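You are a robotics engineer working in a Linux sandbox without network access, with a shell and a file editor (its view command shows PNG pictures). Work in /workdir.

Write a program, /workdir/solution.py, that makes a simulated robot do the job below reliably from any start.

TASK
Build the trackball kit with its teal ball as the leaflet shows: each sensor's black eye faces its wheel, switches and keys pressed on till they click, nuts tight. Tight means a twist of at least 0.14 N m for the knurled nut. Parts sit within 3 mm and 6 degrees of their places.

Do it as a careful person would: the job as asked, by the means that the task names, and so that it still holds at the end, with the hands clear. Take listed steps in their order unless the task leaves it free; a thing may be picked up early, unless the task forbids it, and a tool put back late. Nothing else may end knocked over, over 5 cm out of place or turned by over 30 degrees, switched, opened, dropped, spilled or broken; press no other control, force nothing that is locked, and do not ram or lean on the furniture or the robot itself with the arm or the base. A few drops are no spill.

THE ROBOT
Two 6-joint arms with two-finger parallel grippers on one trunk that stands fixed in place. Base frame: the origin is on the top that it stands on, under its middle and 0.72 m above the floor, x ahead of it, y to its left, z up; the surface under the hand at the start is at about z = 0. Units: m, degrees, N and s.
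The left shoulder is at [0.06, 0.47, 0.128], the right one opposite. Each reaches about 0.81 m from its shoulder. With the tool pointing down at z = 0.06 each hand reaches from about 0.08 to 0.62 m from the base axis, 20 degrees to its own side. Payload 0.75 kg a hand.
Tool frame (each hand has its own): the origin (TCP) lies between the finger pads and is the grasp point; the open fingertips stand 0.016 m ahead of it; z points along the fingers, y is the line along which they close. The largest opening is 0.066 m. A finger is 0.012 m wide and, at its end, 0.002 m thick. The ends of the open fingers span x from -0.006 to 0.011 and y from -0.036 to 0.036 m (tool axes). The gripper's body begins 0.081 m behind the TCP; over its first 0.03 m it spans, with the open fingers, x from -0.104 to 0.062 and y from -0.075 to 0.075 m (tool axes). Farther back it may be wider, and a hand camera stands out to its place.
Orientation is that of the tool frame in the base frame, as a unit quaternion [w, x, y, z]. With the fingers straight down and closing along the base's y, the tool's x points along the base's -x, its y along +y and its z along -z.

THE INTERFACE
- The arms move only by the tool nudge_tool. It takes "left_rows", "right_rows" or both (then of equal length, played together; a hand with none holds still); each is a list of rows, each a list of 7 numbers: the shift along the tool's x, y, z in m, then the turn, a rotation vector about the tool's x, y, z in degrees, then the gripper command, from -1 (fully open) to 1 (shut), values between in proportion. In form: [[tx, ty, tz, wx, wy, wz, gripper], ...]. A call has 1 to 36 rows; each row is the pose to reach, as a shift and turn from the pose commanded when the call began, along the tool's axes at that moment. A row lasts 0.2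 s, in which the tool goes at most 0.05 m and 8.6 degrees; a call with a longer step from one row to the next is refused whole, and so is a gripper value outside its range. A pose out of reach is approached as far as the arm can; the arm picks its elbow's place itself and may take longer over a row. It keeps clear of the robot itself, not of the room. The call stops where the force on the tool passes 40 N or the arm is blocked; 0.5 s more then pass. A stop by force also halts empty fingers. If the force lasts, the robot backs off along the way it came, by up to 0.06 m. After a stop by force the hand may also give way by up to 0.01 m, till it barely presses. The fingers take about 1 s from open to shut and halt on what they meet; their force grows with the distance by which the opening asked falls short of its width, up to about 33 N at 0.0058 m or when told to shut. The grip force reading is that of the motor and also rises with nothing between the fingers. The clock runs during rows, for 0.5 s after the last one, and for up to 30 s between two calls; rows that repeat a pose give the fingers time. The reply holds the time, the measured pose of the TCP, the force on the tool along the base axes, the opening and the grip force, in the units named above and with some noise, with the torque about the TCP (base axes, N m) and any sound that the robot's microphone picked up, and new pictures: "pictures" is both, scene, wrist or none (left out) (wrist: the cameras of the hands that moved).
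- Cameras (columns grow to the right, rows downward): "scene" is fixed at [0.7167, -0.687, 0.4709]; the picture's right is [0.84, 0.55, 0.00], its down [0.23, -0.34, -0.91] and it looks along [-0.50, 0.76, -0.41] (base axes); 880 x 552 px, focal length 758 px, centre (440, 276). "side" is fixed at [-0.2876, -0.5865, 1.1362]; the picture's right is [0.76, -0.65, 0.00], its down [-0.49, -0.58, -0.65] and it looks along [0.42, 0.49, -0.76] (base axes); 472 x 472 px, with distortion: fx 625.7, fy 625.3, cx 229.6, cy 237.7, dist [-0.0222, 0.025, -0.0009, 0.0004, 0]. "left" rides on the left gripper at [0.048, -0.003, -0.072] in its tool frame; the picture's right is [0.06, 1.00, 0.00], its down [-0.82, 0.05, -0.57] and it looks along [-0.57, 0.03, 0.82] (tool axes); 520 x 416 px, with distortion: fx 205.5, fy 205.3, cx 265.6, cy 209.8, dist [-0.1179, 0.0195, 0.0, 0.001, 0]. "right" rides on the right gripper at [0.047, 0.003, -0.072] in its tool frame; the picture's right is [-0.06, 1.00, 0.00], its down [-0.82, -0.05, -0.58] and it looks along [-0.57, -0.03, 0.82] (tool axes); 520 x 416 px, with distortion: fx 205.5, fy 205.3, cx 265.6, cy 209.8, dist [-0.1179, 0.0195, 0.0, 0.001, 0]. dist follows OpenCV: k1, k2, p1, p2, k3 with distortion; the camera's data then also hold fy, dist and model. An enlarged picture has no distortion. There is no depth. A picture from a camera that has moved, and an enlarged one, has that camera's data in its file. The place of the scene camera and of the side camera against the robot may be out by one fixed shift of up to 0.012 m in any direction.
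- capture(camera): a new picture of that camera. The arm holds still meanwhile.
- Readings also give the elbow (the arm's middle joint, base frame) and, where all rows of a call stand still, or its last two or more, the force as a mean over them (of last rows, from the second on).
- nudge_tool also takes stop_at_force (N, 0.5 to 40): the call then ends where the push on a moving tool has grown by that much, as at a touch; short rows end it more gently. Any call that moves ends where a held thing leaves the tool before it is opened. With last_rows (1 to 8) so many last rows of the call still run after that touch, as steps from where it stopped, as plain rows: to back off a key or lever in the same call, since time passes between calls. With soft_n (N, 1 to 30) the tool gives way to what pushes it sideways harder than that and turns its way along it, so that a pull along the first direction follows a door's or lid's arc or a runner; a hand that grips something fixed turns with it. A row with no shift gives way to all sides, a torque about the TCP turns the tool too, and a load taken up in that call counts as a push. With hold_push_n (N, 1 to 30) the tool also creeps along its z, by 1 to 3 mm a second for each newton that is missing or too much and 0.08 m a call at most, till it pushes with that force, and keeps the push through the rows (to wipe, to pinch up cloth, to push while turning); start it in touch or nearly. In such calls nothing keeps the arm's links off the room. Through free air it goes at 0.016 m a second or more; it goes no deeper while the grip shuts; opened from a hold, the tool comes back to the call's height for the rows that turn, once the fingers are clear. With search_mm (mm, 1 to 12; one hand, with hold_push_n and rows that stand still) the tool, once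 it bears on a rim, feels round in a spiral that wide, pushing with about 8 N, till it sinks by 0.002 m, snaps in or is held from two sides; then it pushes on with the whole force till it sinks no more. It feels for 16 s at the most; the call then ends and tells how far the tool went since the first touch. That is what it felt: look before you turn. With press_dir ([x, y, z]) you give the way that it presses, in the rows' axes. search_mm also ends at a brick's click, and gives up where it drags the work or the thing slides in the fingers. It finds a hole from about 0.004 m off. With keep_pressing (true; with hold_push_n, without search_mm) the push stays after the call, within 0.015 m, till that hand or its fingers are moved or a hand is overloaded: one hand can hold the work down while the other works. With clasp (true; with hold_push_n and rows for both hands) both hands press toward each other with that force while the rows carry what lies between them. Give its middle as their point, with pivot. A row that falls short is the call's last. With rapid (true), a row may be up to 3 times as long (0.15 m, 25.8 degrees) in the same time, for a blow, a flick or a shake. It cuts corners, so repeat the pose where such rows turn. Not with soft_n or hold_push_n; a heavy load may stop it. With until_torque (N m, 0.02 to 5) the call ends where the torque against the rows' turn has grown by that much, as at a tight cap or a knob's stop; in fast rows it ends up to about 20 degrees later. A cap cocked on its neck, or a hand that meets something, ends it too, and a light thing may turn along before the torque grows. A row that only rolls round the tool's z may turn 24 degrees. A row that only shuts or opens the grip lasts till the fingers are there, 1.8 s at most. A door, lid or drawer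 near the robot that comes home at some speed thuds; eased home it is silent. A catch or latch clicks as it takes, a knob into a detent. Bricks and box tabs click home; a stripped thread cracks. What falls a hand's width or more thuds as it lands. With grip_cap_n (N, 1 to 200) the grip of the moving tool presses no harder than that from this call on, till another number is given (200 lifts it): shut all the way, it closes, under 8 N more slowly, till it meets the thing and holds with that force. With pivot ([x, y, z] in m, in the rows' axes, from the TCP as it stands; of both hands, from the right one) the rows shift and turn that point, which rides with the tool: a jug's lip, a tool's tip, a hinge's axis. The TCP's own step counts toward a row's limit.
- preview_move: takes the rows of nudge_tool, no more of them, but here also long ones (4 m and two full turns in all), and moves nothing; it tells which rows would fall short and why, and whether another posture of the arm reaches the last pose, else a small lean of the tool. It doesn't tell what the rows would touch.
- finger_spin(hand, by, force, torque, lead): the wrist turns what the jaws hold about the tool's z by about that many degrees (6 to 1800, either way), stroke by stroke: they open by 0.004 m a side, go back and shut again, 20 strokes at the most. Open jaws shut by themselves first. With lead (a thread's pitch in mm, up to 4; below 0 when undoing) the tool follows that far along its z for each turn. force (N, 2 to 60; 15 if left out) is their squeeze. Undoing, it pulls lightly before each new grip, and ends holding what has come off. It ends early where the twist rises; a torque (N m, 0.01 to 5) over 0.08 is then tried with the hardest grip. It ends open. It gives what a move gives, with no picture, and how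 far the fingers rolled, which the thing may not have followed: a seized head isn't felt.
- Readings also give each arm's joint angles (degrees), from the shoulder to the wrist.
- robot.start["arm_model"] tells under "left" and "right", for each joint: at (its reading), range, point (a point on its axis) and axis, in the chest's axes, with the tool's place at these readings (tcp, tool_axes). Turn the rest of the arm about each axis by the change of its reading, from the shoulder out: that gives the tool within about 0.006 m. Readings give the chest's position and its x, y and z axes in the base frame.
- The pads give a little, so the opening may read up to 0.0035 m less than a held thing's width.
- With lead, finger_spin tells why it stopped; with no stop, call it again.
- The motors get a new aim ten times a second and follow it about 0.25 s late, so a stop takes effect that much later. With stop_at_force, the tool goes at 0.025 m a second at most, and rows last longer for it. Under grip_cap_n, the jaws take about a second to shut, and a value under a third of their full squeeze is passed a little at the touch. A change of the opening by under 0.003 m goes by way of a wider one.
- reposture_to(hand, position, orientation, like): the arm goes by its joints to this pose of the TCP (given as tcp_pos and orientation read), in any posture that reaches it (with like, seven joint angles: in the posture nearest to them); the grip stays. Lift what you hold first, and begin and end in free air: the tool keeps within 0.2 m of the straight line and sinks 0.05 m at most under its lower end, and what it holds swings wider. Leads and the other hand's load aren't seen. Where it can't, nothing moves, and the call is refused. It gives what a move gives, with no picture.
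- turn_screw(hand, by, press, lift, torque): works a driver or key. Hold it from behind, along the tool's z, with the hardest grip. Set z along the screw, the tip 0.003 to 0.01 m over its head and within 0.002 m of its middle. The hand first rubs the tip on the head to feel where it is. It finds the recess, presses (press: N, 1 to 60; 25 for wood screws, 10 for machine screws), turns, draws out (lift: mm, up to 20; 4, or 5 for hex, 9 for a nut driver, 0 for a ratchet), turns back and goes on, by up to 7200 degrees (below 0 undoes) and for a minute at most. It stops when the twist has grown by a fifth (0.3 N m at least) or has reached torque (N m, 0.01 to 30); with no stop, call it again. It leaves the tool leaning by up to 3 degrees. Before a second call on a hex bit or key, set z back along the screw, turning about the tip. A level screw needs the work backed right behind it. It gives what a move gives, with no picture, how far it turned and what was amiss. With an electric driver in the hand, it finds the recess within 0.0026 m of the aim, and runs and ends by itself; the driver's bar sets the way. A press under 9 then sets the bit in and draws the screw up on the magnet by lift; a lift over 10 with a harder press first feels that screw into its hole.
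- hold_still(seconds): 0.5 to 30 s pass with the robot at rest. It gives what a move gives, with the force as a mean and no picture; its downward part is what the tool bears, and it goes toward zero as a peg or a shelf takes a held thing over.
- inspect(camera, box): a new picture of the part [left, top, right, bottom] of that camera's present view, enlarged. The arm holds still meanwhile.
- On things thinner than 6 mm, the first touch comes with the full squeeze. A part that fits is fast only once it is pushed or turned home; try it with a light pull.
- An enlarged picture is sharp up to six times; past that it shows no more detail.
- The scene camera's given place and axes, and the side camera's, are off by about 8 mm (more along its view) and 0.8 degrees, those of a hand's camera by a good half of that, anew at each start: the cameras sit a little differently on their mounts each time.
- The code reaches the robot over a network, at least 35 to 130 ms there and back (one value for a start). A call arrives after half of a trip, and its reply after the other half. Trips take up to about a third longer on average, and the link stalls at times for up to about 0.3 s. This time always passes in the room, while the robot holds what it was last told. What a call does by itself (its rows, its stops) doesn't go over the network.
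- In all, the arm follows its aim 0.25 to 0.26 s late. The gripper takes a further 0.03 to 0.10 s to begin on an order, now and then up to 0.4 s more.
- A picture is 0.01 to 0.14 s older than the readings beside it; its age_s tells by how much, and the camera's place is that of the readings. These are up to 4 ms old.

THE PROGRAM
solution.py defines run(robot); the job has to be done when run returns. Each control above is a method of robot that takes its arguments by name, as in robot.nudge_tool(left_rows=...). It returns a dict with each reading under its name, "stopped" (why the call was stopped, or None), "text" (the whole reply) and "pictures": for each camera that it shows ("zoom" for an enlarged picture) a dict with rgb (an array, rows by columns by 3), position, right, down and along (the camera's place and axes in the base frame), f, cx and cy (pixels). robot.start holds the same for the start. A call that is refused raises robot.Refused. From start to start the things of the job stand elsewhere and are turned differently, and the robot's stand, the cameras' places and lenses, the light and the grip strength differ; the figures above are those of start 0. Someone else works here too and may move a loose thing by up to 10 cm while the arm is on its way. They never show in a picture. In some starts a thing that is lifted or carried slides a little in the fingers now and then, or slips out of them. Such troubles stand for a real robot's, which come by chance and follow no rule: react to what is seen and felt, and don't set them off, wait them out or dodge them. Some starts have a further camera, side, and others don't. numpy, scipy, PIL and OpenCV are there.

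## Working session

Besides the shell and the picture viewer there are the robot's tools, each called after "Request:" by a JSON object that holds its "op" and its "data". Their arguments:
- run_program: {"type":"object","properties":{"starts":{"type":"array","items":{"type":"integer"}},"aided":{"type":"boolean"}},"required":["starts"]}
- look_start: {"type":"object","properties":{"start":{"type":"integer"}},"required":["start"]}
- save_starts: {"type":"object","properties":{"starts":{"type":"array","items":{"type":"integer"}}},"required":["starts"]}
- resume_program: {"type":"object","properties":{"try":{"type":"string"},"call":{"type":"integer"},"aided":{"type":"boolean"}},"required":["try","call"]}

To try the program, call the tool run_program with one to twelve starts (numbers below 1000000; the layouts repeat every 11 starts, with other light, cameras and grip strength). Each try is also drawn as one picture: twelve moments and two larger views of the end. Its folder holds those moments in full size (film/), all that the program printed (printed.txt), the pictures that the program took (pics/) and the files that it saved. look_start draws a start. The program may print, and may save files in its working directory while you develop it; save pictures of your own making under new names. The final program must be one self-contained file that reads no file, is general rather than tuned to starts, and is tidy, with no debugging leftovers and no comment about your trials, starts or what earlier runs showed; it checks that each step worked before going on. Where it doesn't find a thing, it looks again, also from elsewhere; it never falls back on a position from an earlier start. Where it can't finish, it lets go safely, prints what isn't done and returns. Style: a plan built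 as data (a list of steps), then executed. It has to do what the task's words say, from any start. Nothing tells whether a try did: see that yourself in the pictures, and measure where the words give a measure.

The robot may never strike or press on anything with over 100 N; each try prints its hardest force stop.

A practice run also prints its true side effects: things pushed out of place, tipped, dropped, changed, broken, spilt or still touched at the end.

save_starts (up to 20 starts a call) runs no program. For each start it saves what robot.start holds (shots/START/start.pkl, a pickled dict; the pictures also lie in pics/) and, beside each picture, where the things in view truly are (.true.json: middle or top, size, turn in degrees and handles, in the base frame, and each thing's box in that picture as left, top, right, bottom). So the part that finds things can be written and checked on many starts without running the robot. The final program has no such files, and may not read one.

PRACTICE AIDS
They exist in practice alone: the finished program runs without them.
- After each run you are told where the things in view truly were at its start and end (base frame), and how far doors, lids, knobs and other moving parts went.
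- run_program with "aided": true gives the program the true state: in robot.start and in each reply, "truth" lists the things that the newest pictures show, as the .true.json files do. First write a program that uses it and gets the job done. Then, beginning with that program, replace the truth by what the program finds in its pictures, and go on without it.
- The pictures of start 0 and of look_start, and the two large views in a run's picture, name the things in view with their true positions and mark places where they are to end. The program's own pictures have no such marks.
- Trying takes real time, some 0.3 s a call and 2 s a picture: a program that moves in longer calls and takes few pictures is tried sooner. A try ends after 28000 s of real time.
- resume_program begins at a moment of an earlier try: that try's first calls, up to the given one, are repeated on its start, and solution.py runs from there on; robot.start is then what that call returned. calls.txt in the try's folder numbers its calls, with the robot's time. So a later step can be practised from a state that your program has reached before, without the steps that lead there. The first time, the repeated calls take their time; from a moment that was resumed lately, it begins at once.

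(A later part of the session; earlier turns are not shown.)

```bash
cd /workdir; cat src/a_geometry.py src/b_kit.py src/f_parts.py
```

```text
"""Builds the trackball kit in the order of its leaflet.

Every part has a solid model whose edges are fitted to enlarged pictures from the hand cameras. The arms are first
calibrated on the kit's base and the table is searched for the parts. Each step of PLAN then takes a part, lines it up
over its seat by sight, lowers it in, presses or tightens it, and checks the result; a step that fails is tried anew.

Lengths are in millimetres and poses are 4 x 4 matrices.
"""
import copy
import functools
import itertools
from dataclasses import dataclass, field

import cv2
import numpy as np
from scipy.spatial import ConvexHull
from scipy.spatial.transform import Rotation


# ---------------------------------------------------------------- rigid motions

def rotation(vector):
    return cv2.Rodrigues(np.asarray(vector, float))[0]


def rotvec(matrix):
    return Rotation.from_matrix(matrix[:3, :3]).as_rotvec()


def frame(turn=None, origin=(0, 0, 0)):
    pose = np.eye(4)
    if turn is not None:
        pose[:3, :3] = turn[:3, :3]
    pose[:3, 3] = origin
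    return pose


def shift(x=0.0, y=0.0, z=0.0):
    return frame(origin=(x, y, z))


def spin(x=0.0, y=0.0, z=0.0):
    """A turn given as a rotation vector in degrees."""
    return frame(rotation(np.radians([x, y, z])))


def inverse(pose):
    return frame(pose[:3, :3].T, -pose[:3, :3].T @ pose[:3, 3])


def carry(pose, points):
    return np.asarray(points, float) @ pose[:3, :3].T + pose[:3, 3]


def displaced(pose, twist):
    """The pose shifted by twist[:3] and turned about its own origin by twist[3:]."""
    return frame(rotation(twist[3:]) @ pose[:3, :3], pose[:3, 3] + twist[:3])


def twist_between(start, end):
    return np.r_[end[:3, 3] - start[:3, 3], rotvec(end[:3, :3] @ start[:3, :3].T)]


def unit(vectors):
    vectors = np.asarray(vectors, float)
    return vectors / np.maximum(np.linalg.norm(vectors, axis=-1, keepdims=True), 1e-12)


def length(vector):
    return float(np.linalg.norm(vector))


def heading(pose):
    return float(np.degrees(np.arctan2(pose[1, 0], pose[0, 0])))


def levelled(pose):
    return shift(*pose[:2, 3]) @ spin(z=heading(pose))


def spread(x, y, z, about_x, about_y, about_z):
    """Standard deviations of a pose, from millimetres and degrees."""
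    return np.r_[x, y, z, np.radians([about_x, about_y, about_z])]


# ---------------------------------------------------------------- solid shapes

class Shape:
    """Convex solids, which hide and collide, and edges, which show in pictures.

    An edge is a row of its two ends and the normals of its two faces, a flag
    for rounded surfaces (these show only as an outline) and a weight.
    """

    def __init__(self, edges=(), solids=()):
        self.edges = np.array(edges, float).reshape(-1, 14)
        self.solids = list(solids)

    def __add__(self, other):
        return Shape(np.vstack([self.edges, other.edges]), self.solids + other.solids)

    def at(self, pose):
        turn, edges = pose[:3, :3], self.edges
        moved = np.hstack([carry(pose, edges[:, 0:3]), carry(pose, edges[:, 3:6]),
                           edges[:, 6:9] @ turn.T, edges[:, 9:12] @ turn.T, edges[:, 12:]])
        solids = []
        for corners, normals, limits, paint in self.solids:
            turned = normals @ turn.T
            solids.append((carry(pose, corners), turned, limits + turned @ pose[:3, 3], paint))
        return Shape(moved, solids)

    def only_solids(self):
        return Shape((), self.solids)

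    def only_edges(self):
        return Shape(self.edges)

    def corners(self):
        return np.vstack([solid[0] for solid in self.solids])

    def first_hit(self, eye, rays):
        """For unit rays from the eye: the distance to the nearest solid, and its index."""
        nearest, which = np.full(len(rays), np.inf), np.full(len(rays), -1)
        for index, (corners, normals, limits, _) in enumerate(self.solids):
            middle = corners.mean(0)
            towards = middle - eye
            radius2 = ((corners - middle) ** 2).sum(1).max()
            near = np.flatnonzero(towards @ towards - (rays @ towards) ** 2 < radius2)
            if not len(near):
                continue
            slope = rays[near] @ normals.T
            slope[np.abs(slope) < 1e-9] = 1e-9
            reach = (limits - 0.03 - normals @ eye) / slope
            enter = np.where(slope < 0, reach, 0).max(1)
            leave = np.where(slope > 0, reach, np.inf).min(1)
            hit = (enter < leave) & (enter < nearest[near])
            nearest[near[hit]], which[near[hit]] = enter[hit], index
        return nearest, which


def join(shapes):
    return sum(shapes, Shape())


def rectangle(width, depth, radius=0.0):
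    signs = ((1, 1), (-1, 1), (-1, -1), (1, -1))
    arc = np.linspace(0, np.pi / 2, 5) if radius else [0.0]
    return np.array([[sx * (width / 2 - radius) + radius * np.cos(a + k * np.pi / 2),
                      sy * (depth / 2 - radius) + radius * np.sin(a + k * np.pi / 2)]
                     for k, (sx, sy) in enumerate(signs) for a in arc])


def span(left, right, near, far):
    return np.array([[right, far], [left, far], [left, near], [right, near]])


def teeth(tip, root, count):
    angles = np.arange(2 * count) * np.pi / count
    return np.c_[np.cos(angles), np.sin(angles)] * np.tile([tip, root], count)[:, None]


def circle(radius, sides=24):
    angles = np.arange(sides) * 2 * np.pi / sides
    return radius * (1 + (np.pi / sides) ** 2 / 3) * np.c_[np.cos(angles), np.sin(angles)]


def prism(outline, bottom, top, paint, upper=None, weights=(0.4, 1.0, 1.0)):
    """A convex outline drawn up along z; weights are for foot, side and top edges."""
    count = len(outline)
    low = np.c_[outline, np.full(count, bottom)]
    high = np.c_[outline if upper is None else upper, np.full(count, top)]
    after = (np.arange(count) + 1) % count
    sides = unit(np.cross(low[after] - low, high - low))
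    up, edges = np.array([0.0, 0.0, 1.0]), []
    for i, j in enumerate(after):
        rounded = count > 8
        edges += [[*low[i], *low[j], *sides[i], *-up, 0, weights[0]],
                  [*low[j], *high[j], *sides[i], *sides[j], rounded, weights[1]],
                  [*high[i], *high[j], *sides[i], *up, 0, weights[2]]]
    limits = np.r_[(sides * low).sum(1), top, -bottom]
    solid = (np.vstack([low, high]), np.vstack([sides, up, -up]), limits, paint)
    return Shape([edge for edge in edges if edge[13] > 0], [solid])


def box(width, depth, bottom, top, paint, **options):
    return prism(rectangle(width, depth), bottom, top, paint, **options)


def rod(radius, bottom, top, paint, **options):
    return prism(circle(radius), bottom, top, paint, **options)


def rim(outline, height, weight=1.0, facing=1):
    """An edge drawn on a level face, such as that of an opening."""
    points = np.c_[outline, np.full(len(outline), height)]
    return Shape([[*a, *b, 0, 0, facing, 0, 0, facing, 0, weight]
                  for a, b in zip(points, np.roll(points, -1, 0))])


def hoop(inner, outer, bottom, top, paint, sides=16):
    """The solids of a ring, without edges."""
    a, b = circle(inner, sides), circle(outer, sides)
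    return join(prism(np.array([a[i - 1], b[i - 1], b[i], a[i]]), bottom, top, paint).only_solids()
                for i in range(sides))


def globe(radius, paint, count=600):
    heights, angles = np.linspace(-1, 1, count), np.arange(count) * np.pi * (3 - 5 ** 0.5)
    points = radius * np.c_[np.sqrt(1 - heights ** 2)[:, None] * np.c_[np.cos(angles), np.sin(angles)], heights]
    hull = ConvexHull(points)
    normals, limits = hull.equations[:, :3], -hull.equations[:, 3]
    edges = [[*points[np.delete(corners, k)].ravel(), *normals[face], *normals[other], 1, 1]
             for face, corners in enumerate(hull.simplices)
             for k, other in enumerate(hull.neighbors[face]) if face < other]
    return Shape(edges, [(points, normals, limits, paint)])


# ---------------------------------------------------------------- the kit and the robot's body
# The kit's frame lies on the table midway between the posts; its y points away from the wrist rest.

BASE_TOP, AXLE, BOARD_SEAT, PLATE_SEAT = 15.5, 35.5, 20.5, 47.5
KEY_ROW, KEY_SPACING, POST_SPACING, REST_ROW = -76.0, 28.0, 57.0, -121.1
ALONG_X = spin(y=90)
ROLLER_LINES = (shift(y=24.5), spin(z=-90) @ shift(y=-24.5))
IDLER_LINE = spin(z=45) @ shift(y=-24.5)
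ALL_EDGES = (1.0, 1.0, 1.0)


def pair(shape, x, y=0.0):
    return shape.at(shift(-x, y)) + shape.at(shift(x, y))


def forks(*places):
    """Forks along x, for an axle through the origin."""
    root, tip = span(-1.45, 1.45, 2.3, 6), span(-1.45, 1.45, 4.15, 6)
    prong = (prism(root, -2, 1.2, "blue", weights=(0, 0.7, 0))
             + prism(root, 1.2, 4.5, "blue", upper=tip, weights=(0, 1, 1)))
    fork = box(2.9, 12, -20, -2, "blue", weights=(0.3, 1, 0)) + prong + prong.at(spin(z=180))
    return join(fork.at(shift(x)) for x in places)


def switch_shape(paint):
    band = box(14, 14, 7.3, 8, paint, weights=(1, 0, 1)).only_edges()
    stem = (box(5, 5, 13.3, 19.5, paint, weights=(0.3, 0.7, 0.3))
            + prism(rectangle(5, 5), 19.5, 20.4, paint, upper=rectangle(3.5, 3.5), weights=(0, 0.3, 0.3)))
    return box(14, 14, 0, 13.3, paint, weights=(0.6, 1, 1)) + band + stem


def cap_shape(paint):
    return prism(rectangle(26, 26, 2.6), 0, 14.3, paint, upper=rectangle(25.5, 25.5, 2.6))


ROLLER_FORKS, IDLER_FORKS = forks(-9.8, 9.8, 23.5), forks(-9.8, 9.8)
SLOT = box(9.8, 24.8, 0, 13.3, "blue")
POST = (rod(6.9, BASE_TOP, PLATE_SEAT, "steel", weights=(0.2, 0.5, 1))
        + rod(2.45, PLATE_SEAT, 71, "steel", weights=(0, 1, 0)))
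PEG = rod(4.9, BASE_TOP, BOARD_SEAT, "blue") + rod(2, BOARD_SEAT, 27.5, "blue", weights=(0, 0.5, 0))
BASE = (prism(rectangle(149.5, 196, 13) + [0, -46.5], 1.5, BASE_TOP, "slate", weights=(0.2, 0.2, 0.5))
        + join((ROLLER_FORKS.at(shift(z=AXLE)) + SLOT.at(shift(42, 0, BASE_TOP))).at(line)
               for line in ROLLER_LINES)
        + IDLER_FORKS.at(IDLER_LINE @ shift(z=AXLE))
        + pair(box(16, 24, BASE_TOP, BOARD_SEAT, "blue"), KEY_SPACING, KEY_ROW)
        + pair(PEG, 50, KEY_ROW) + pair(POST, POST_SPACING)
        + pair(rod(2.75, BASE_TOP, 24.5, "steel", weights=(0, 0.5, 0)), 40, REST_ROW))

SENSOR = (box(3, 18, 0, 29, "green", weights=(0.7, 1, 1))
          + prism(span(-7.45, -1.5, -4.95, 4.95), 14.8, 24.7, "black", weights=ALL_EDGES)
          + prism(span(1.5, 7.45, -4.95, 4.95), 14.8, 24.7, "white", weights=ALL_EDGES))
ROLLER = (rod(6, -7.5, 7.5, "black", weights=ALL_EDGES) + rod(2, -13.5, 28, "steel", weights=(1, 1, 0))
          + rod(11, 28, 32, "white", weights=ALL_EDGES)).at(ALONG_X)
IDLER = (rod(6, -7.5, 7.5, "red", weights=ALL_EDGES)
         + rod(2, -13.5, 13.5, "steel", weights=ALL_EDGES)).at(ALONG_X)
BOARD = (prism(rectangle(112, 34, 2), 0, 1.6, "green", weights=(0.2, 0.2, 1))
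         + pair(box(20.5, 20.5, 1.6, 7, "black") + rim(rectangle(17.3, 17.3), 7, 0.3), KEY_SPACING)
         + pair(rim(circle(2.45), 1.6), 50)
         + prism(span(-5.95, 5.95, 2, 16), 1.6, 14.6, "steel")
         + prism(span(-5, 5, -12, -3), 1.6, 3.1, "black"))
PLATE = (prism(rectangle(142, 94, 8), 0, 10, "walnut").only_edges()
         + join(prism(outline, 0, 10, "walnut").only_solids().at(spin(z=turn)) for turn in (0, 180)
                for outline in (rectangle(43, 94, 8) + [49.5, 0], span(-36, 36, 28, 47),
                                np.array([[28, 28], [12, 28], [28, 12]]),
                                np.array([[-28, 28], [-28, 12], [-12, 28]])))
         + hoop(26.7, 29.6, 0, 15, "brass") + rod(29.9, 10, 15, "brass").only_edges()
         + rim(circle(26.7, 48), 15) + pair(rim(circle(3), 10), POST_SPACING))
RING = (hoop(30.8, 36.9, 0, 8.6, "orange", sides=24)
        + join(rim(circle(30.8, 48), height, weight) + rim(teeth(38, 37, 24), height, weight)
               for height, weight in ((0, 0.3), (8.6, 1))))
NUT = (rod(10.1, 3, 15, "steel", weights=(0, 0.3, 0)) + rod(7, 0, 3, "steel", weights=(0.5, 0.5, 0))
       + prism(teeth(10.6, 9.63, 16), 3, 15, "steel", weights=(0.5, 0, 1)).only_edges()
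       + rim(circle(2.9), 15, 2.5) + rim(circle(2.9), 0, 1.5, -1))
REST = (prism(rectangle(120, 37.6, 7.6), 0, 15, "walnut", weights=(0.4, 1, 0.4))
        + prism(rectangle(118.8, 36.55, 7.5), 15, 22.1, "tan", weights=(0, 1, 1)))
BALL = globe(26, "teal")
RACK_AXLE = 32.0
RACK = (prism(span(-30, 109, -59.7, 59.7), 0, 12, "wood")
        + join(shape.at(shift(0, y, RACK_AXLE))
               for shape, y in ((ROLLER_FORKS, -40), (ROLLER_FORKS, 0), (IDLER_FORKS, 40)))
        + join(SLOT.at(shift(84, y, 12)) for y in (-28, 28)))

FINGERTIP = 16.0  # how far the fingers reach ahead of the TCP
PAD = 3.0  # the middle of their tips, along the tool's x
TIPS = np.array([PAD, 0, FINGERTIP])


def finger_shape(width):
    """Both fingers at an opening, in the tool's frame; only their ends have edges."""
    def section(sign, back, front, inner, outer):
        return span(back, front, *sorted([sign * (width / 2 + inner), sign * (width / 2 + outer)]))

    shape = Shape()
    for sign in (1, -1):
        tip, waist = section(sign, -1.5, 8.5, -0.07, 1.43), section(sign, -12.34, 14.35, 2.96, 15.06)
        shape += prism(waist, -14, FINGERTIP, "finger", upper=tip, weights=(0, 1, 2))
        shape += (prism(section(sign, -24, 21, 5.5, 29), -44, -14, "finger", upper=waist)
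                  + prism(section(sign, -27, 31, 6, 31), -64, -44, "finger")
                  + prism(section(sign, -17, 22, 8, 31), -81, -64, "finger")).only_solids()
    return shape


# ---------------------------------------------------------------- the parts and the plan

UPRIGHT, UPSIDE_DOWN, ON_SIDE = np.eye(4), spin(x=180), spin(x=90)


def pinch(contact, width, beyond=3.0, pad=PAD, leans=range(0, 360, 15)):
    """Holds that close along the contact frame's y, from all round it, with the tips beyond its origin."""
    return [(contact @ spin(z=turn) @ spin(y=lean) @ DOWN @ shift(-pad, 0, beyond - FINGERTIP), width)
            for turn in (0, 180) for lean in leans]


class Kind:
    """A sort of thing: its shape, the paint it is spotted by, its holds and its ways of lying.

    The first few of the rests are steady enough to set it down in; after a fall it may lie tilted by up to askew.
    It looks the same after a turn of 360 / fold degrees about z; with axle, after any turn about x.
    With by_paint, nothing but its paints tells it from another kind or from itself turned round.
    """

    def __init__(self, name, shape, cue, holds=(), rests=(UPRIGHT,), steady=1, askew=180, fold=1, axle=False,
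                 by_paint=False):
        self.name, self.shape, self.cue = name, shape, cue
        self.steady, self.fold, self.axle, self.by_paint = steady, fold, axle, by_paint
        self.grips = np.array([grip for grip, _ in holds])
        self.widths = np.array([width for _, width in holds])
        corners = shape.corners()
        self.hull = corners[ConvexHull(corners).vertices]
        self.middle = (corners.min(0) + corners.max(0)) / 2
        self.radius = np.linalg.norm(corners - self.middle, axis=1).max()
        self.rests = [self.grounded(rest) for rest in rests]
        self.tilts = [self.grounded(spin(y=tilt) @ spin(z=turn)) for tilt in range(0, askew + 1, 18)
                      for turn in np.arange(0, 360 / fold, 180 if axle else 18 / max(np.sin(np.radians(tilt)), 0.01))]
        self.symmetries = np.array([spin(z=360 * k / fold) @ spin(x=roll) for k in range(fold)
                                    for roll in range(0, 360, 15 if axle else 360)])

    def grounded(self, pose):
        return shift(z=-carry(pose, self.hull)[:, 2].min()) @ pose


def switch_kind(paint):
    return Kind(paint + " switch", switch_shape(paint), paint, pinch(shift(z=10.5), 14, 2.5), fold=4,
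                rests=(UPRIGHT, ON_SIDE, spin(x=126)), steady=2, by_paint=True)


def cap_kind(paint):
    return Kind(paint + " key", cap_shape(paint), paint, pinch(shift(z=8), 26), fold=4,
                rests=(UPRIGHT, ON_SIDE), steady=2, askew=90, by_paint=True)


DRUM_HOLDS = pinch(shift(z=3.5), 12, 6.1, leans=range(-45, 46, 15))  # centred between the tops of the forks
BASES = Kind("base", BASE, "blue")
RACKS = Kind("rack", RACK, "blue")
SENSORS = Kind("sensor", SENSOR, "green",
               pinch(shift(z=20.5) @ spin(z=90), 15) + pinch(shift(z=21.5), 18) + pinch(shift(z=8), 18)
               + pinch(shift(z=14.5) @ spin(x=90), 29),
               rests=[spin(y=tilt) for tilt in (0, 90, -90, 68, -68, 144, -144, 180)]
               + [ON_SIDE @ spin(z=roll) for roll in (0, 34, -34, 146, -146, 180)], steady=3, by_paint=True)
ROLLERS = Kind("slotted roller", ROLLER, "busy", DRUM_HOLDS, rests=(spin(y=-12), spin(y=90)), askew=90, axle=True)
IDLERS = Kind("idler", IDLER, "red", DRUM_HOLDS, askew=90, fold=2, axle=True)
BOARDS = Kind("switch board", BOARD, "green",
              pinch(shift(0, 9, 9.5), 14, 4.0) + pinch(shift(0, 9, 9.5) @ spin(z=90), 12, 4.0), askew=72)
PLATES = Kind("top plate", PLATE, "yellow", pinch(shift(0, 36.7, 7), 20.6, 4.7), askew=54, fold=2)
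NUTS = Kind("nut", NUT, "busy", pinch(shift(z=9), 22, 4.5), fold=16,
            rests=(UPRIGHT, ON_SIDE, ON_SIDE @ spin(z=11), UPSIDE_DOWN), steady=2)
RINGS = Kind("ring", RING, "orange", pinch(shift(0, 34.2, 6), 7.6, 2.0), askew=72, fold=24)
BALLS = Kind("teal ball", BALL, "teal", pinch(UPRIGHT, 52, 2.5), askew=0, fold=24, by_paint=True)
RESTS = Kind("wrist rest", REST, "cork", pinch(shift(z=12), 38, pad=-6), fold=2,
             rests=(UPRIGHT, ON_SIDE, UPSIDE_DOWN), steady=2)
RACKED = ((ROLLERS, shift(0, -40, RACK_AXLE)), (ROLLERS, shift(0, 0, RACK_AXLE)), (IDLERS, shift(0, 40, RACK_AXLE)))


@dataclass(eq=False)
class Step:
    """Bring a part to its seat in the kit's frame.

    It first meets the kit at entry above the seat, and is let go at drop above it.
    The hand leans by steepest degrees at most. Seated, it may look higher than it is by up to slack.
    """
    name: str
    kind: Kind
    seat: np.ndarray
    entry: float
    drop: float = 0.0
    slack: float = 5.0
    steepest: float = 35.0
    finish: str = ""


SENSOR_SEAT, ROLLER_SEAT, SWITCH_SEAT, CAP_SEAT, PLATE_TOP, BALL_SEAT = 15.8, 34.7, 23.3, 37.3, 58.0, 55.7
THREAD = 4.3  # how far a nut is screwed down from where it first rests on its post
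NUT_START = PLATE_TOP + THREAD
PLAN = [
    Step("first sensor", SENSORS, ROLLER_LINES[0] @ shift(42, 0, SENSOR_SEAT), entry=14, steepest=50),
    Step("second sensor", SENSORS, ROLLER_LINES[1] @ shift(42, 0, SENSOR_SEAT), entry=14, steepest=50),
    Step("first roller", ROLLERS, ROLLER_LINES[0] @ shift(z=ROLLER_SEAT), entry=11),
    Step("second roller", ROLLERS, ROLLER_LINES[1] @ shift(z=ROLLER_SEAT), entry=11),
    Step("idler", IDLERS, IDLER_LINE @ shift(z=ROLLER_SEAT), entry=11),
    Step("switch board", BOARDS, shift(0, KEY_ROW, BOARD_SEAT + 0.5), entry=9),
    Step("red switch", switch_kind("red"), shift(-KEY_SPACING, KEY_ROW, SWITCH_SEAT), entry=6, finish="click"),
    Step("yellow switch", switch_kind("yellow"), shift(KEY_SPACING, KEY_ROW, SWITCH_SEAT), entry=6, finish="click"),
    Step("red key", cap_kind("red"), shift(-KEY_SPACING, KEY_ROW, CAP_SEAT), entry=8, finish="click"),
    Step("yellow key", cap_kind("yellow"), shift(KEY_SPACING, KEY_ROW, CAP_SEAT), entry=8, finish="click"),
    Step("top plate", PLATES, shift(z=PLATE_TOP - 10), entry=26),
    Step("first nut", NUTS, shift(-POST_SPACING, 0, NUT_START), entry=11, slack=6.5, steepest=5, finish="tighten"),
    Step("second nut", NUTS, shift(POST_SPACING, 0, NUT_START), entry=11, slack=6.5, steepest=5, finish="tighten"),
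    Step("ring", RINGS, shift(z=PLATE_TOP), entry=6, drop=2.3, slack=3),
    Step("ball", BALLS, shift(z=BALL_SEAT), entry=22, drop=19.5, slack=9),
    Step("wrist rest", RESTS, shift(0, REST_ROW, BASE_TOP + 0.5), entry=11, slack=10),
]
```

```bash
cd /workdir; cat src/d_arm.py src/i_routes.py
```

```text
# ---------------------------------------------------------------- the arms

DOWN = spin(y=180)
JOINTS = [0, 1, 3, 4, 5, 6]
BIG_JOINTS = np.array([1, 1, 1, 0, 0, 0])
FULL_OPENING = 66.0
FRICTION = np.radians([0.28, 0.5, 0.38, 0.15, 0.1, 0.35])  # lag of each joint behind its aim
SAG = np.radians([0, 0.21, 0.17, 0.1, 0.1, 0]) / 100  # under the arm's weight, for a millimetre of lever
TOUCH = 11.0  # N; more than the joints' friction shows as in free air
STIFFNESS = 1000 * np.array([43.0, 265, 227, 10, 37, 10])  # N mm for a radian


class Setback(Exception):
    """Something went wrong that another attempt may mend."""


def camera_pose(picture):
    axes = np.array([picture["right"], picture["down"], picture["along"]]).T
    return frame(Rotation.from_matrix(axes).as_matrix(), 1000 * np.asarray(picture["position"]))


class Linkage:
    """Kinematics of one arm: waist, shoulder, elbow and a wrist of roll, pitch and roll."""

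    def __init__(self, start, side):
        model = start["arm_model"][side]
        points = 1000 * np.array(model["point"])[JOINTS]
        mirror = -model["axis"][0][2]
        self.signs = np.array([mirror, 1, 1, mirror, 1, mirror])
        self.limits = np.radians(model["range"])[JOINTS]
        self.shoulder = points[1] + np.round(1000 * np.array(start["chest position"]))
        self.upper, self.fore = length(points[2] - points[1]), length(points[4] - points[2])
        self.hand = length(1000 * np.array(model["tcp"]) - points[4])
        outward, _, upward = carry(spin(z=mirror * model["at"][0]), points[2] - points[1])
        self.crook = np.arctan2(outward, upward) - np.radians(model["at"][1])

    def pose(self, angles):
        waist, shoulder, elbow, twist, pitch, roll = np.degrees(angles)
        lean = angles[1] + self.crook
        return (shift(*self.shoulder) @ spin(z=-waist)
                @ shift(self.upper * np.sin(lean), 0, self.upper * np.cos(lean))
                @ spin(y=shoulder + elbow) @ shift(z=self.fore)
                @ spin(z=-twist) @ spin(y=pitch) @ spin(z=-roll) @ shift(z=self.hand))

    def rates(self, angles):
        """The tool's twist for a turn of each joint."""
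        here = self.pose(angles)
        return np.array([twist_between(here, self.pose(angles + 1e-4 * one)) for one in np.eye(6)]).T / 1e-4

    def sag(self, angles):
        return SAG * self.rates(angles)[2]

    def solve(self, poses):
        """Joint angles, elbow up, for one tool pose or a stack of them."""
        x, y, z = np.moveaxis(poses[..., :3, 3] - self.hand * poses[..., :3, 2] - self.shoulder, -1, 0)
        bearing, radius = np.arctan2(y, x), np.hypot(x, y)
        bend = np.arccos(np.clip((radius ** 2 + z ** 2 - self.upper ** 2 - self.fore ** 2)
                                 / (2 * self.upper * self.fore), -1, 1))
        lean = np.arctan2(radius, z) - np.arctan2(self.fore * np.sin(bend), self.upper + self.fore * np.cos(bend))
        forearm = Rotation.from_euler("ZY", np.stack([bearing, lean + bend], -1)).as_matrix()
        wrist = np.swapaxes(forearm, -1, -2) @ poses[..., :3, :3]
        return np.stack([-bearing, lean - self.crook, bend + self.crook,
                         -np.arctan2(wrist[..., 1, 2], wrist[..., 0, 2]),
                         np.arccos(np.clip(wrist[..., 2, 2], -1, 1)),
                         -np.arctan2(wrist[..., 2, 1], -wrist[..., 2, 0])], -1)

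    def leeway(self, angles):
        """Degrees left before a joint's limit, the straight wrist or, counting half, the stretched elbow."""
        low = np.maximum(self.limits[:, 0], np.radians([-180, -180, 22, -180, 8, -180]))
        high = np.minimum(self.limits[:, 1], np.radians([180, 180, 160, 180, 180, 180]))
        return np.degrees(np.minimum((angles - low) * [1, 1, 0.5, 1, 1, 1], high - angles).min(-1))

    def between(self, start, end, parts):
        """Tool poses on the way: straight, but bowed round the shoulder, and turned by the joints."""
        first, last = self.solve(start), self.solve(end)
        nearest = min(300.0, *(length((pose[:3, 3] - self.shoulder)[:2]) for pose in (start, end)))
        poses = []
        for part in parts:
            place = (1 - part) * start[:3, 3] + part * end[:3, 3] - self.shoulder
            place[:2] *= max(1.0, nearest / length(place[:2]))
            jointwise = self.pose((1 - part) * first + part * last)
            straight = frame(jointwise, place + self.shoulder)
            poses.append(straight if self.leeway(self.solve(straight)) > -2 else jointwise)
        return np.array(poses)


class Arm:
    """One arm, moved by true poses: the offsets, sag and friction of its joints are allowed for."""

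    def __init__(self, robot, side, sounds):
        self.robot, self.side, self.sign = robot, side, 1 if side == "left" else -1
        self.sounds = sounds  # a list that both arms add to
        self.links = Linkage(robot.start, side)
        self.offsets = np.zeros(6)  # true joint angles less the readings
        self.stand = np.zeros(3)  # the shoulder's true place less its given one
        self.friction = FRICTION.copy()
        self.grip = -1.0
        self.read(robot.start)
        self.lead = self.links.sag(self.angles)  # the motors' aims less the readings
        self.lens = robot.start["pictures"][side]
        self.mount = inverse(self.pose) @ camera_pose(self.lens)
        self.table_tone = None

    def read(self, reply):
        self.reply = reply
        self.sounds.append(reply.get("heard") or "")
        w, x, y, z = reply[self.side + "_orientation"]
        self.angles = self.links.solve(frame(Rotation.from_quat([x, y, z, w]).as_matrix(),
                                             1000 * np.array(reply[self.side + "_tcp_pos"])))
        self.width = 1000 * reply[self.side + "_gripper_width"]
        return reply

    def pose_at(self, angles):
        return shift(*self.stand) @ self.links.pose(angles + self.offsets)

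    @property
    def pose(self):
        return self.pose_at(self.angles)

    def angles_for(self, poses):
        return self.links.solve(shift(*-self.stand) @ poses) - self.offsets

    def leeway(self, poses):
        return self.links.leeway(self.angles_for(poses))

    def send(self, aims, **options):
        """Play joint aims as rows; what the joints fail to follow is kept as their lead."""
        start, steps = inverse(self.links.pose(self.angles + self.lead)), []
        for first, second in itertools.pairwise((self.angles + self.lead, *aims)):
            stride = twist_between(self.links.pose(first), self.links.pose(second))
            count = int(max(length(stride[:3]) / 44, np.degrees(length(stride[3:])) / 7.6)) + 1
            steps += [start @ self.links.pose(aim) for aim in np.linspace(first, second, count + 1)[1:]]
        return self.play([np.r_[step[:3, 3] / 1000, np.degrees(rotvec(step))] for step in steps], aims[-1], **options)

    def play(self, rows, last_aim, **options):
        rows = [np.r_[row, self.grip].tolist() for row in rows]
        self.read(self.robot.nudge_tool(**{self.side + "_rows": rows}, **options))
        fell_short = self.reply["stopped"] or "out of reach" in self.reply["text"]
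        self.lead = self.links.sag(self.angles) if fell_short else last_aim - self.angles
        return self.reply

    def roll(self, turn, pace=23.0, **options):
        """Turn the last joint alone, clockwise as seen from behind the hand."""
        rows = [(0, 0, 0, 0, 0, part) for part in np.linspace(0, turn, int(abs(turn) / pace) + 2)[1:]]
        return self.play(rows, self.angles + self.lead - np.radians([0, 0, 0, 0, 0, turn]), **options)

    def roll_freely(self, angle):
        """Bring the last joint to an angle with nothing in the fingers, which tells its lead."""
        turn = np.degrees(self.angles[5]) - angle
        if not self.roll(turn)["stopped"] and abs(turn) > 2:
            self.lead[5] = -0.7 * np.sign(turn) * FRICTION[5]

    def inch(self):
        """Roll on by a few degrees; give the twist that the wrist then works against."""
        self.play([(0, 0, 0, 0, 0, 3)] * 4, self.angles + self.lead - np.radians([0, 0, 0, 0, 0, 3]))
        return -np.dot(self.reply[self.side + "_ft_torque"], self.pose[:3, 2])

    def drive(self, poses, rest=False, push=0.0, free=True):
        """Lead the tool through poses, a row apart, pressing down with push newtons.

        With rest the motors end unstrained, so that the arm does not creep on.
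        In free air, what the joints miss corrects the estimate of their friction.
        """
        goals = self.angles_for(np.asarray(poses))
        sense = np.clip((goals - np.vstack([[self.angles] * 3, goals])[:-3]) / np.radians(0.07), -1, 1)
        aims = goals + self.friction * sense
        if push:
            aims -= push * self.links.rates(self.angles)[2] / STIFFNESS
        if rest:
            aims = np.vstack([aims, aims[-1], goals[-1]])
        aims += [self.links.sag(aim) for aim in aims]
        for part in np.array_split(aims, len(aims) // 31 + 1):
            if self.send(part)["stopped"]:
                raise Setback(self.reply["stopped"])
        if free:
            miss = np.clip(goals[-1] - self.angles, -0.01, 0.01) * (np.abs(sense[-1]) == 1)
            self.friction = np.clip(self.friction + 0.2 * miss * sense[-1], 0.3 * FRICTION, FRICTION + 0.004)
            self.lead = self.lead - 0.35 * miss

    def move(self, *targets, pace=26.0):
        """Go through the target poses, easing in and out, and come to rest."""
        poses = []
        for start, end in itertools.pairwise((self.pose, *targets)):
            sample = self.links.between(start, end, np.linspace(0, 1, 9))
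            steps = np.array([twist_between(a, b) for a, b in itertools.pairwise(sample)])
            travel, turning = (8 * np.linalg.norm(part, axis=1).max() for part in np.hsplit(steps, 2))
            rows = max(travel / pace, np.degrees(turning) / 5.2)
            parts = np.linspace(0, 1, int(rows) + 3 * (rows > 0.01))[1:]
            poses += list(self.links.between(start, end, parts - 0.07 * np.sin(2 * np.pi * parts)))
        if poses:
            self.drive(poses, rest=True)

    def steer(self, target, drop, point, **options):
        """Sink by drop, with the wrist alone keeping a point of the tool over its place in target."""
        here = self.pose
        target = shift(z=here[2, 3] - drop - target[2, 3]) @ target
        pivot = carry(target, point)
        planned, present = (carry(pose, [0, 0, -self.links.hand]) for pose in (target, here))
        swing = frame(rotation(np.cross(unit(planned - pivot), unit(present - [0, 0, drop] - pivot))))
        self.drive([shift(*pivot) @ swing @ shift(*-pivot) @ target], **options)
        return here[2, 3] - self.pose[2, 3]

    def lower(self, target, point=TIPS):
        """Come straight down onto a pose in free air, in ever shorter steps."""
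        for count in range(16):
            *aside, height = carry(self.pose, point) - carry(target, point)
            if height < 0.7 and (length(aside) < 0.6 + 0.1 * count or height < -1.2):
                break
            self.steer(target, np.clip(height, 0, np.clip(0.45 * height, 2.5, 10)), point)
            if self.reply[self.side + "_force"][2] > TOUCH:
                break

    def relax(self, keep=-0.3):
        """Take the strain off the motors, but for a share of the joints' friction."""
        sag = self.links.sag(self.angles)
        self.send([self.angles + sag + keep * np.clip(self.lead - sag, -self.friction, self.friction) * BIG_JOINTS])

    def set_opening(self, width, **options):
        self.grip = 1 - 2 * np.clip(width / FULL_OPENING, 0, 1)
        self.send([self.angles + self.lead], **options)

    def framed(self, view):
        """The view with its camera and the fingers where the present calibration puts them."""
        tool = self.pose_at(view.angles)
        return view.placed(tool @ self.mount, finger_shape(view.width).only_solids().at(tool))

    def snap(self, box):
        reply = self.robot.inspect(camera=self.side, box=[int(edge) for edge in box])
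        self.sounds.append(reply.get("heard") or "")
        return self.framed(View(reply["pictures"]["zoom"], self))

    def look(self, point, radius):
        """An enlarged picture of the space within radius of a point."""
        x, y, depth = carry(inverse(self.pose @ self.mount), point)
        flat = (np.array([x, y]) + radius * np.array([[-1.25, 0], [0, -1], [1.25, 0], [0, 1]])) / depth
        squared = np.minimum((flat ** 2).sum(1, keepdims=True), 3.0)
        k1, k2 = self.lens["dist"][:2]
        pixels = flat * (1 + k1 * squared + k2 * squared ** 2) * self.lens["f"] + [self.lens["cx"], self.lens["cy"]]
        whole = np.array(self.lens["rgb"].shape[1::-1])
        half = whole / 2 * np.clip((np.ptp(pixels, axis=0) / whole).max(), 1 / 6, 1)
        middle = np.clip(pixels.mean(0), half, whole - half)
        return self.snap(np.r_[middle - half, middle + half])


# ---------------------------------------------------------------- choosing holds and routes

GAPS = (2.5, 4.5, 7.0)  # room beside a thing that the fingers may open to
RELAY_COST = 9.0  # of setting a thing down to take it anew, in the units of a hold's cost
RELAY_SPOTS = ((190, 0), (250, 60), (250, -60), (330, 200), (330, -200))


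def fill(shape, counts):
    """Points throughout a shape whose solids have eight corners."""
    u, v, w = (part.ravel() for part in np.meshgrid(*(np.linspace(0, 1, count) for count in counts)))
    face = np.array([u * v, (1 - u) * v, (1 - u) * (1 - v), u * (1 - v)])
    return np.vstack([np.vstack([face * (1 - w), face * w]).T @ corners for corners, *_ in shape.solids])


def tip_points(opening):
    return fill(Shape((), finger_shape(opening).solids[::4]), (5, 3, 7))


def shank_points(opening):
    return fill(Shape((), finger_shape(opening).solids[1::4]), (7, 4, 6))


HAND_POINTS = fill(join(prism(span(*extent[:4]), *extent[4:], "robot") for extent in (
    (-27, 31, -64, 64, -81, -44), (-17, 17, -75, 75, -110, -81), (35, 62, -22, 22, -95, -70),
    (-104, -30, -22, 22, -150, -95), (-35, 35, -35, 35, -230, -110))), (6, 11, 3))


class Relief:
    """The height of everything on the table: exact for the fingertips, and ever wider for the rest of the hand."""

    def __init__(self, shape, clutter, padding=8):
        self.exact = np.zeros_like(clutter)
        for solid in shape.solids:
            self.add(*solid[:3])
        self.widened = cv2.dilate(self.exact, disc(3))
        self.padded = cv2.dilate(self.exact, disc(padding)) + 6
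        self.clutter = clutter

    def add(self, corners, normals, limits):
        left, near, width, depth = cv2.boundingRect(cells(corners))
        rows, columns = np.nonzero(cv2.fillConvexPoly(np.zeros((depth, width), np.uint8),
                                                      cv2.convexHull(cells(corners) - np.int32([left, near])), 1))
        rows, columns, roofs = rows + near, columns + left, normals[:, 2] > 0.5
        tops = (limits[roofs] - (np.c_[columns, rows] + MAP_CORNER) @ normals[roofs, :2].T) / normals[roofs, 2]
        self.exact[rows, columns] = np.maximum(self.exact[rows, columns], tops.min(1, initial=corners[:, 2].max()))

    @staticmethod
    def headroom(heights, poses, points):
        """For each pose, the least height of the points over the map."""
        placings = (carry(pose, points) for pose in poses)
        return np.array([(placed[:, 2] - heights.T[tuple(cells(placed).T)]).min() for placed in placings])

    def room(self, tools, width):
        """For each tool pose: the widest free gap beside a thing of that width, and a cost for what is near."""
        gaps, cost = np.zeros(len(tools)), 12.0 * (self.headroom(self.clutter, tools, HAND_POINTS) < 15)
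        free = np.flatnonzero(self.headroom(self.padded, tools, HAND_POINTS) > 0)
        cost[free] += 3.0 * (self.headroom(self.widened, tools[free], shank_points(width)) < 1)
        for gap in GAPS:
            points = np.vstack([tip_points(width + 2 * gap), shank_points(width + 2 * gap)])
            free = free[self.headroom(self.exact, tools[free], points) > 1]
            gaps[free] = gap
            cost[free] += 4.0 * (self.headroom(self.clutter, tools[free], points) < 0)
        return gaps, np.where(gaps > 0, cost + 0.15 * (GAPS[-1] - gaps) ** 2, np.inf)


@dataclass
class Stay:
    """A thing at one pose. For each arm and hold: the cost, the best symmetry, and the gap that is free."""
    pose: np.ndarray
    where: str
    cost: np.ndarray
    symmetry: np.ndarray
    gap: np.ndarray


def assess(arms, relief, kind, pose, where, steepest=50.0, lean_cost=1.0, shunned=()):
    tools = pose @ kind.symmetries[:, None] @ kind.grips
    lean = np.degrees(np.arccos(np.clip(-tools[..., 2, 2], -1, 1)))
    cost, gaps = np.full((len(arms), *lean.shape), np.inf), np.zeros(lean.shape)
    cant = np.abs(tools[..., 2, 1])
    upright = (lean < steepest) & (cant < (0.7 if where == "start" else 0.3))
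    for arm, own in zip(arms, cost):
        if upright.any():
            leeway = np.minimum(arm.leeway(tools[upright]), arm.leeway(shift(z=45) @ tools[upright]))
            twist = np.abs(arm.angles_for(tools[upright])[:, [3, 5]]) @ [0.5, 0.25]
            own[upright] = np.where(leeway > 3, 40 / (np.abs(leeway) + 4) + twist, np.inf)
    for width in np.unique(kind.widths):
        chosen = np.isfinite(cost).any(0) & (kind.widths == width)
        gaps[chosen], crowding = relief.room(tools[chosen], width)
        cost[:, chosen] += crowding + lean_cost * (lean[chosen] / 15) ** 1.3 + 2 * RELAY_COST * (cant[chosen] > 0.3)
    for tool in shunned:
        cost += RELAY_COST * (np.abs(tools - tool) < [0.3, 0.3, 0.3, 30]).all((-1, -2))
    best = cost.argmin(1)
    return Stay(pose, where, cost.min(1), best, gaps[best, np.arange(len(kind.grips))])


@dataclass
class Route:
    """How to take a thing and where to put it: on its "seat" or, to take it anew, in a "slot" or on the "table"."""
    arm: Arm
    grip: np.ndarray
    width: float
    gaps: tuple
    target: np.ndarray
    end: str
    cost: float


def free_spots(relief, kind, wishes):
    """For each wished place on the table, a roomy one near it."""
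    space = cv2.distanceTransform(np.uint8(relief.exact + relief.clutter == 0), cv2.DIST_L2, 3)
    places = np.argwhere(space > kind.radius + 12)
    roominess = np.minimum(space[tuple(places.T)], kind.radius + 55)
    places = places[:, ::-1] + MAP_CORNER
    return sorted({tuple(places[(np.linalg.norm(places - wish, axis=1) - 2 * roominess).argmin()]) for wish in wishes})


def table_stays(arms, bench, thing):
    """The thing set down on some free places, in every steady way and as it lies now."""
    kind, relief, stays = thing.kind, Relief(bench.shape(without=thing), bench.clutter, padding=15), []
    present = min(kind.rests, key=lambda rest: length((rest - thing.pose)[2, :3]))
    rests = [rest for index, rest in enumerate(kind.rests) if index < kind.steady or rest is present]
    for spot, rest in itertools.product(free_spots(relief, kind, RELAY_SPOTS), rests):
        upright = rest[2, 2] > 0.999
        steepest = 20 if upright and kind is SENSORS else 50  # a leaning hand would topple a standing sensor
        stays += [assess(arms, relief, kind, shift(*spot) @ spin(z=yaw) @ rest, "table", steepest)
                  for yaw in np.arange(0, 360 / kind.fold if upright else 360, 30)]
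    return stays


def kit_stay(arms, bench, thing, step, end, turn=0):
    seat = bench.base @ shift(z=step.drop) @ step.seat @ spin(z=turn)
    relief = Relief(bench.shape(without=thing) + thing.kind.shape.at(seat), bench.clutter)
    return assess(arms, relief, thing.kind, seat, end, step.steepest, lean_cost=6.0)


def plan_route(arms, bench, thing, step):
    """The first leg of the cheapest way to the step's seat, with the thing put down between if need be."""
    kind = thing.kind
    raised = shift(z=max(0.0, 0.5 - thing.shape.corners()[:, 2].min())) @ thing.pose
    here = assess(arms, Relief(bench.shape(), bench.clutter), kind, raised, "start", shunned=bench.misgrips)
    goal = kit_stay(arms, bench, thing, step, "seat")
    stays, onward = [goal], goal.cost[None]
    if (here.cost + goal.cost).min() > RELAY_COST + 5:
        stays += table_stays(arms, bench, thing)
        stays += [kit_stay(arms, bench, thing, later, "slot", turn)
                  for later in PLAN[PLAN.index(step):] if later.kind is SENSORS for turn in (0, 180)]
        costs = np.array([stay.cost for stay in stays[1:]])
        for _ in range(4):
            remaining = RELAY_COST + (costs + onward.min(0)).min((1, 2), keepdims=True)
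            onward = np.concatenate([goal.cost[None], costs + remaining])
    total = here.cost + onward
    index, *hold = np.unravel_index(total.argmin(), total.shape)
    hold, there = tuple(hold), stays[index]
    first, second = kind.symmetries[here.symmetry[hold]], kind.symmetries[there.symmetry[hold]]
    return Route(arms[hold[0]], first @ kind.grips[hold[1]], kind.widths[hold[1]], (here.gap[hold], there.gap[hold]),
                 there.pose @ second @ inverse(first), there.where, total.min())
```

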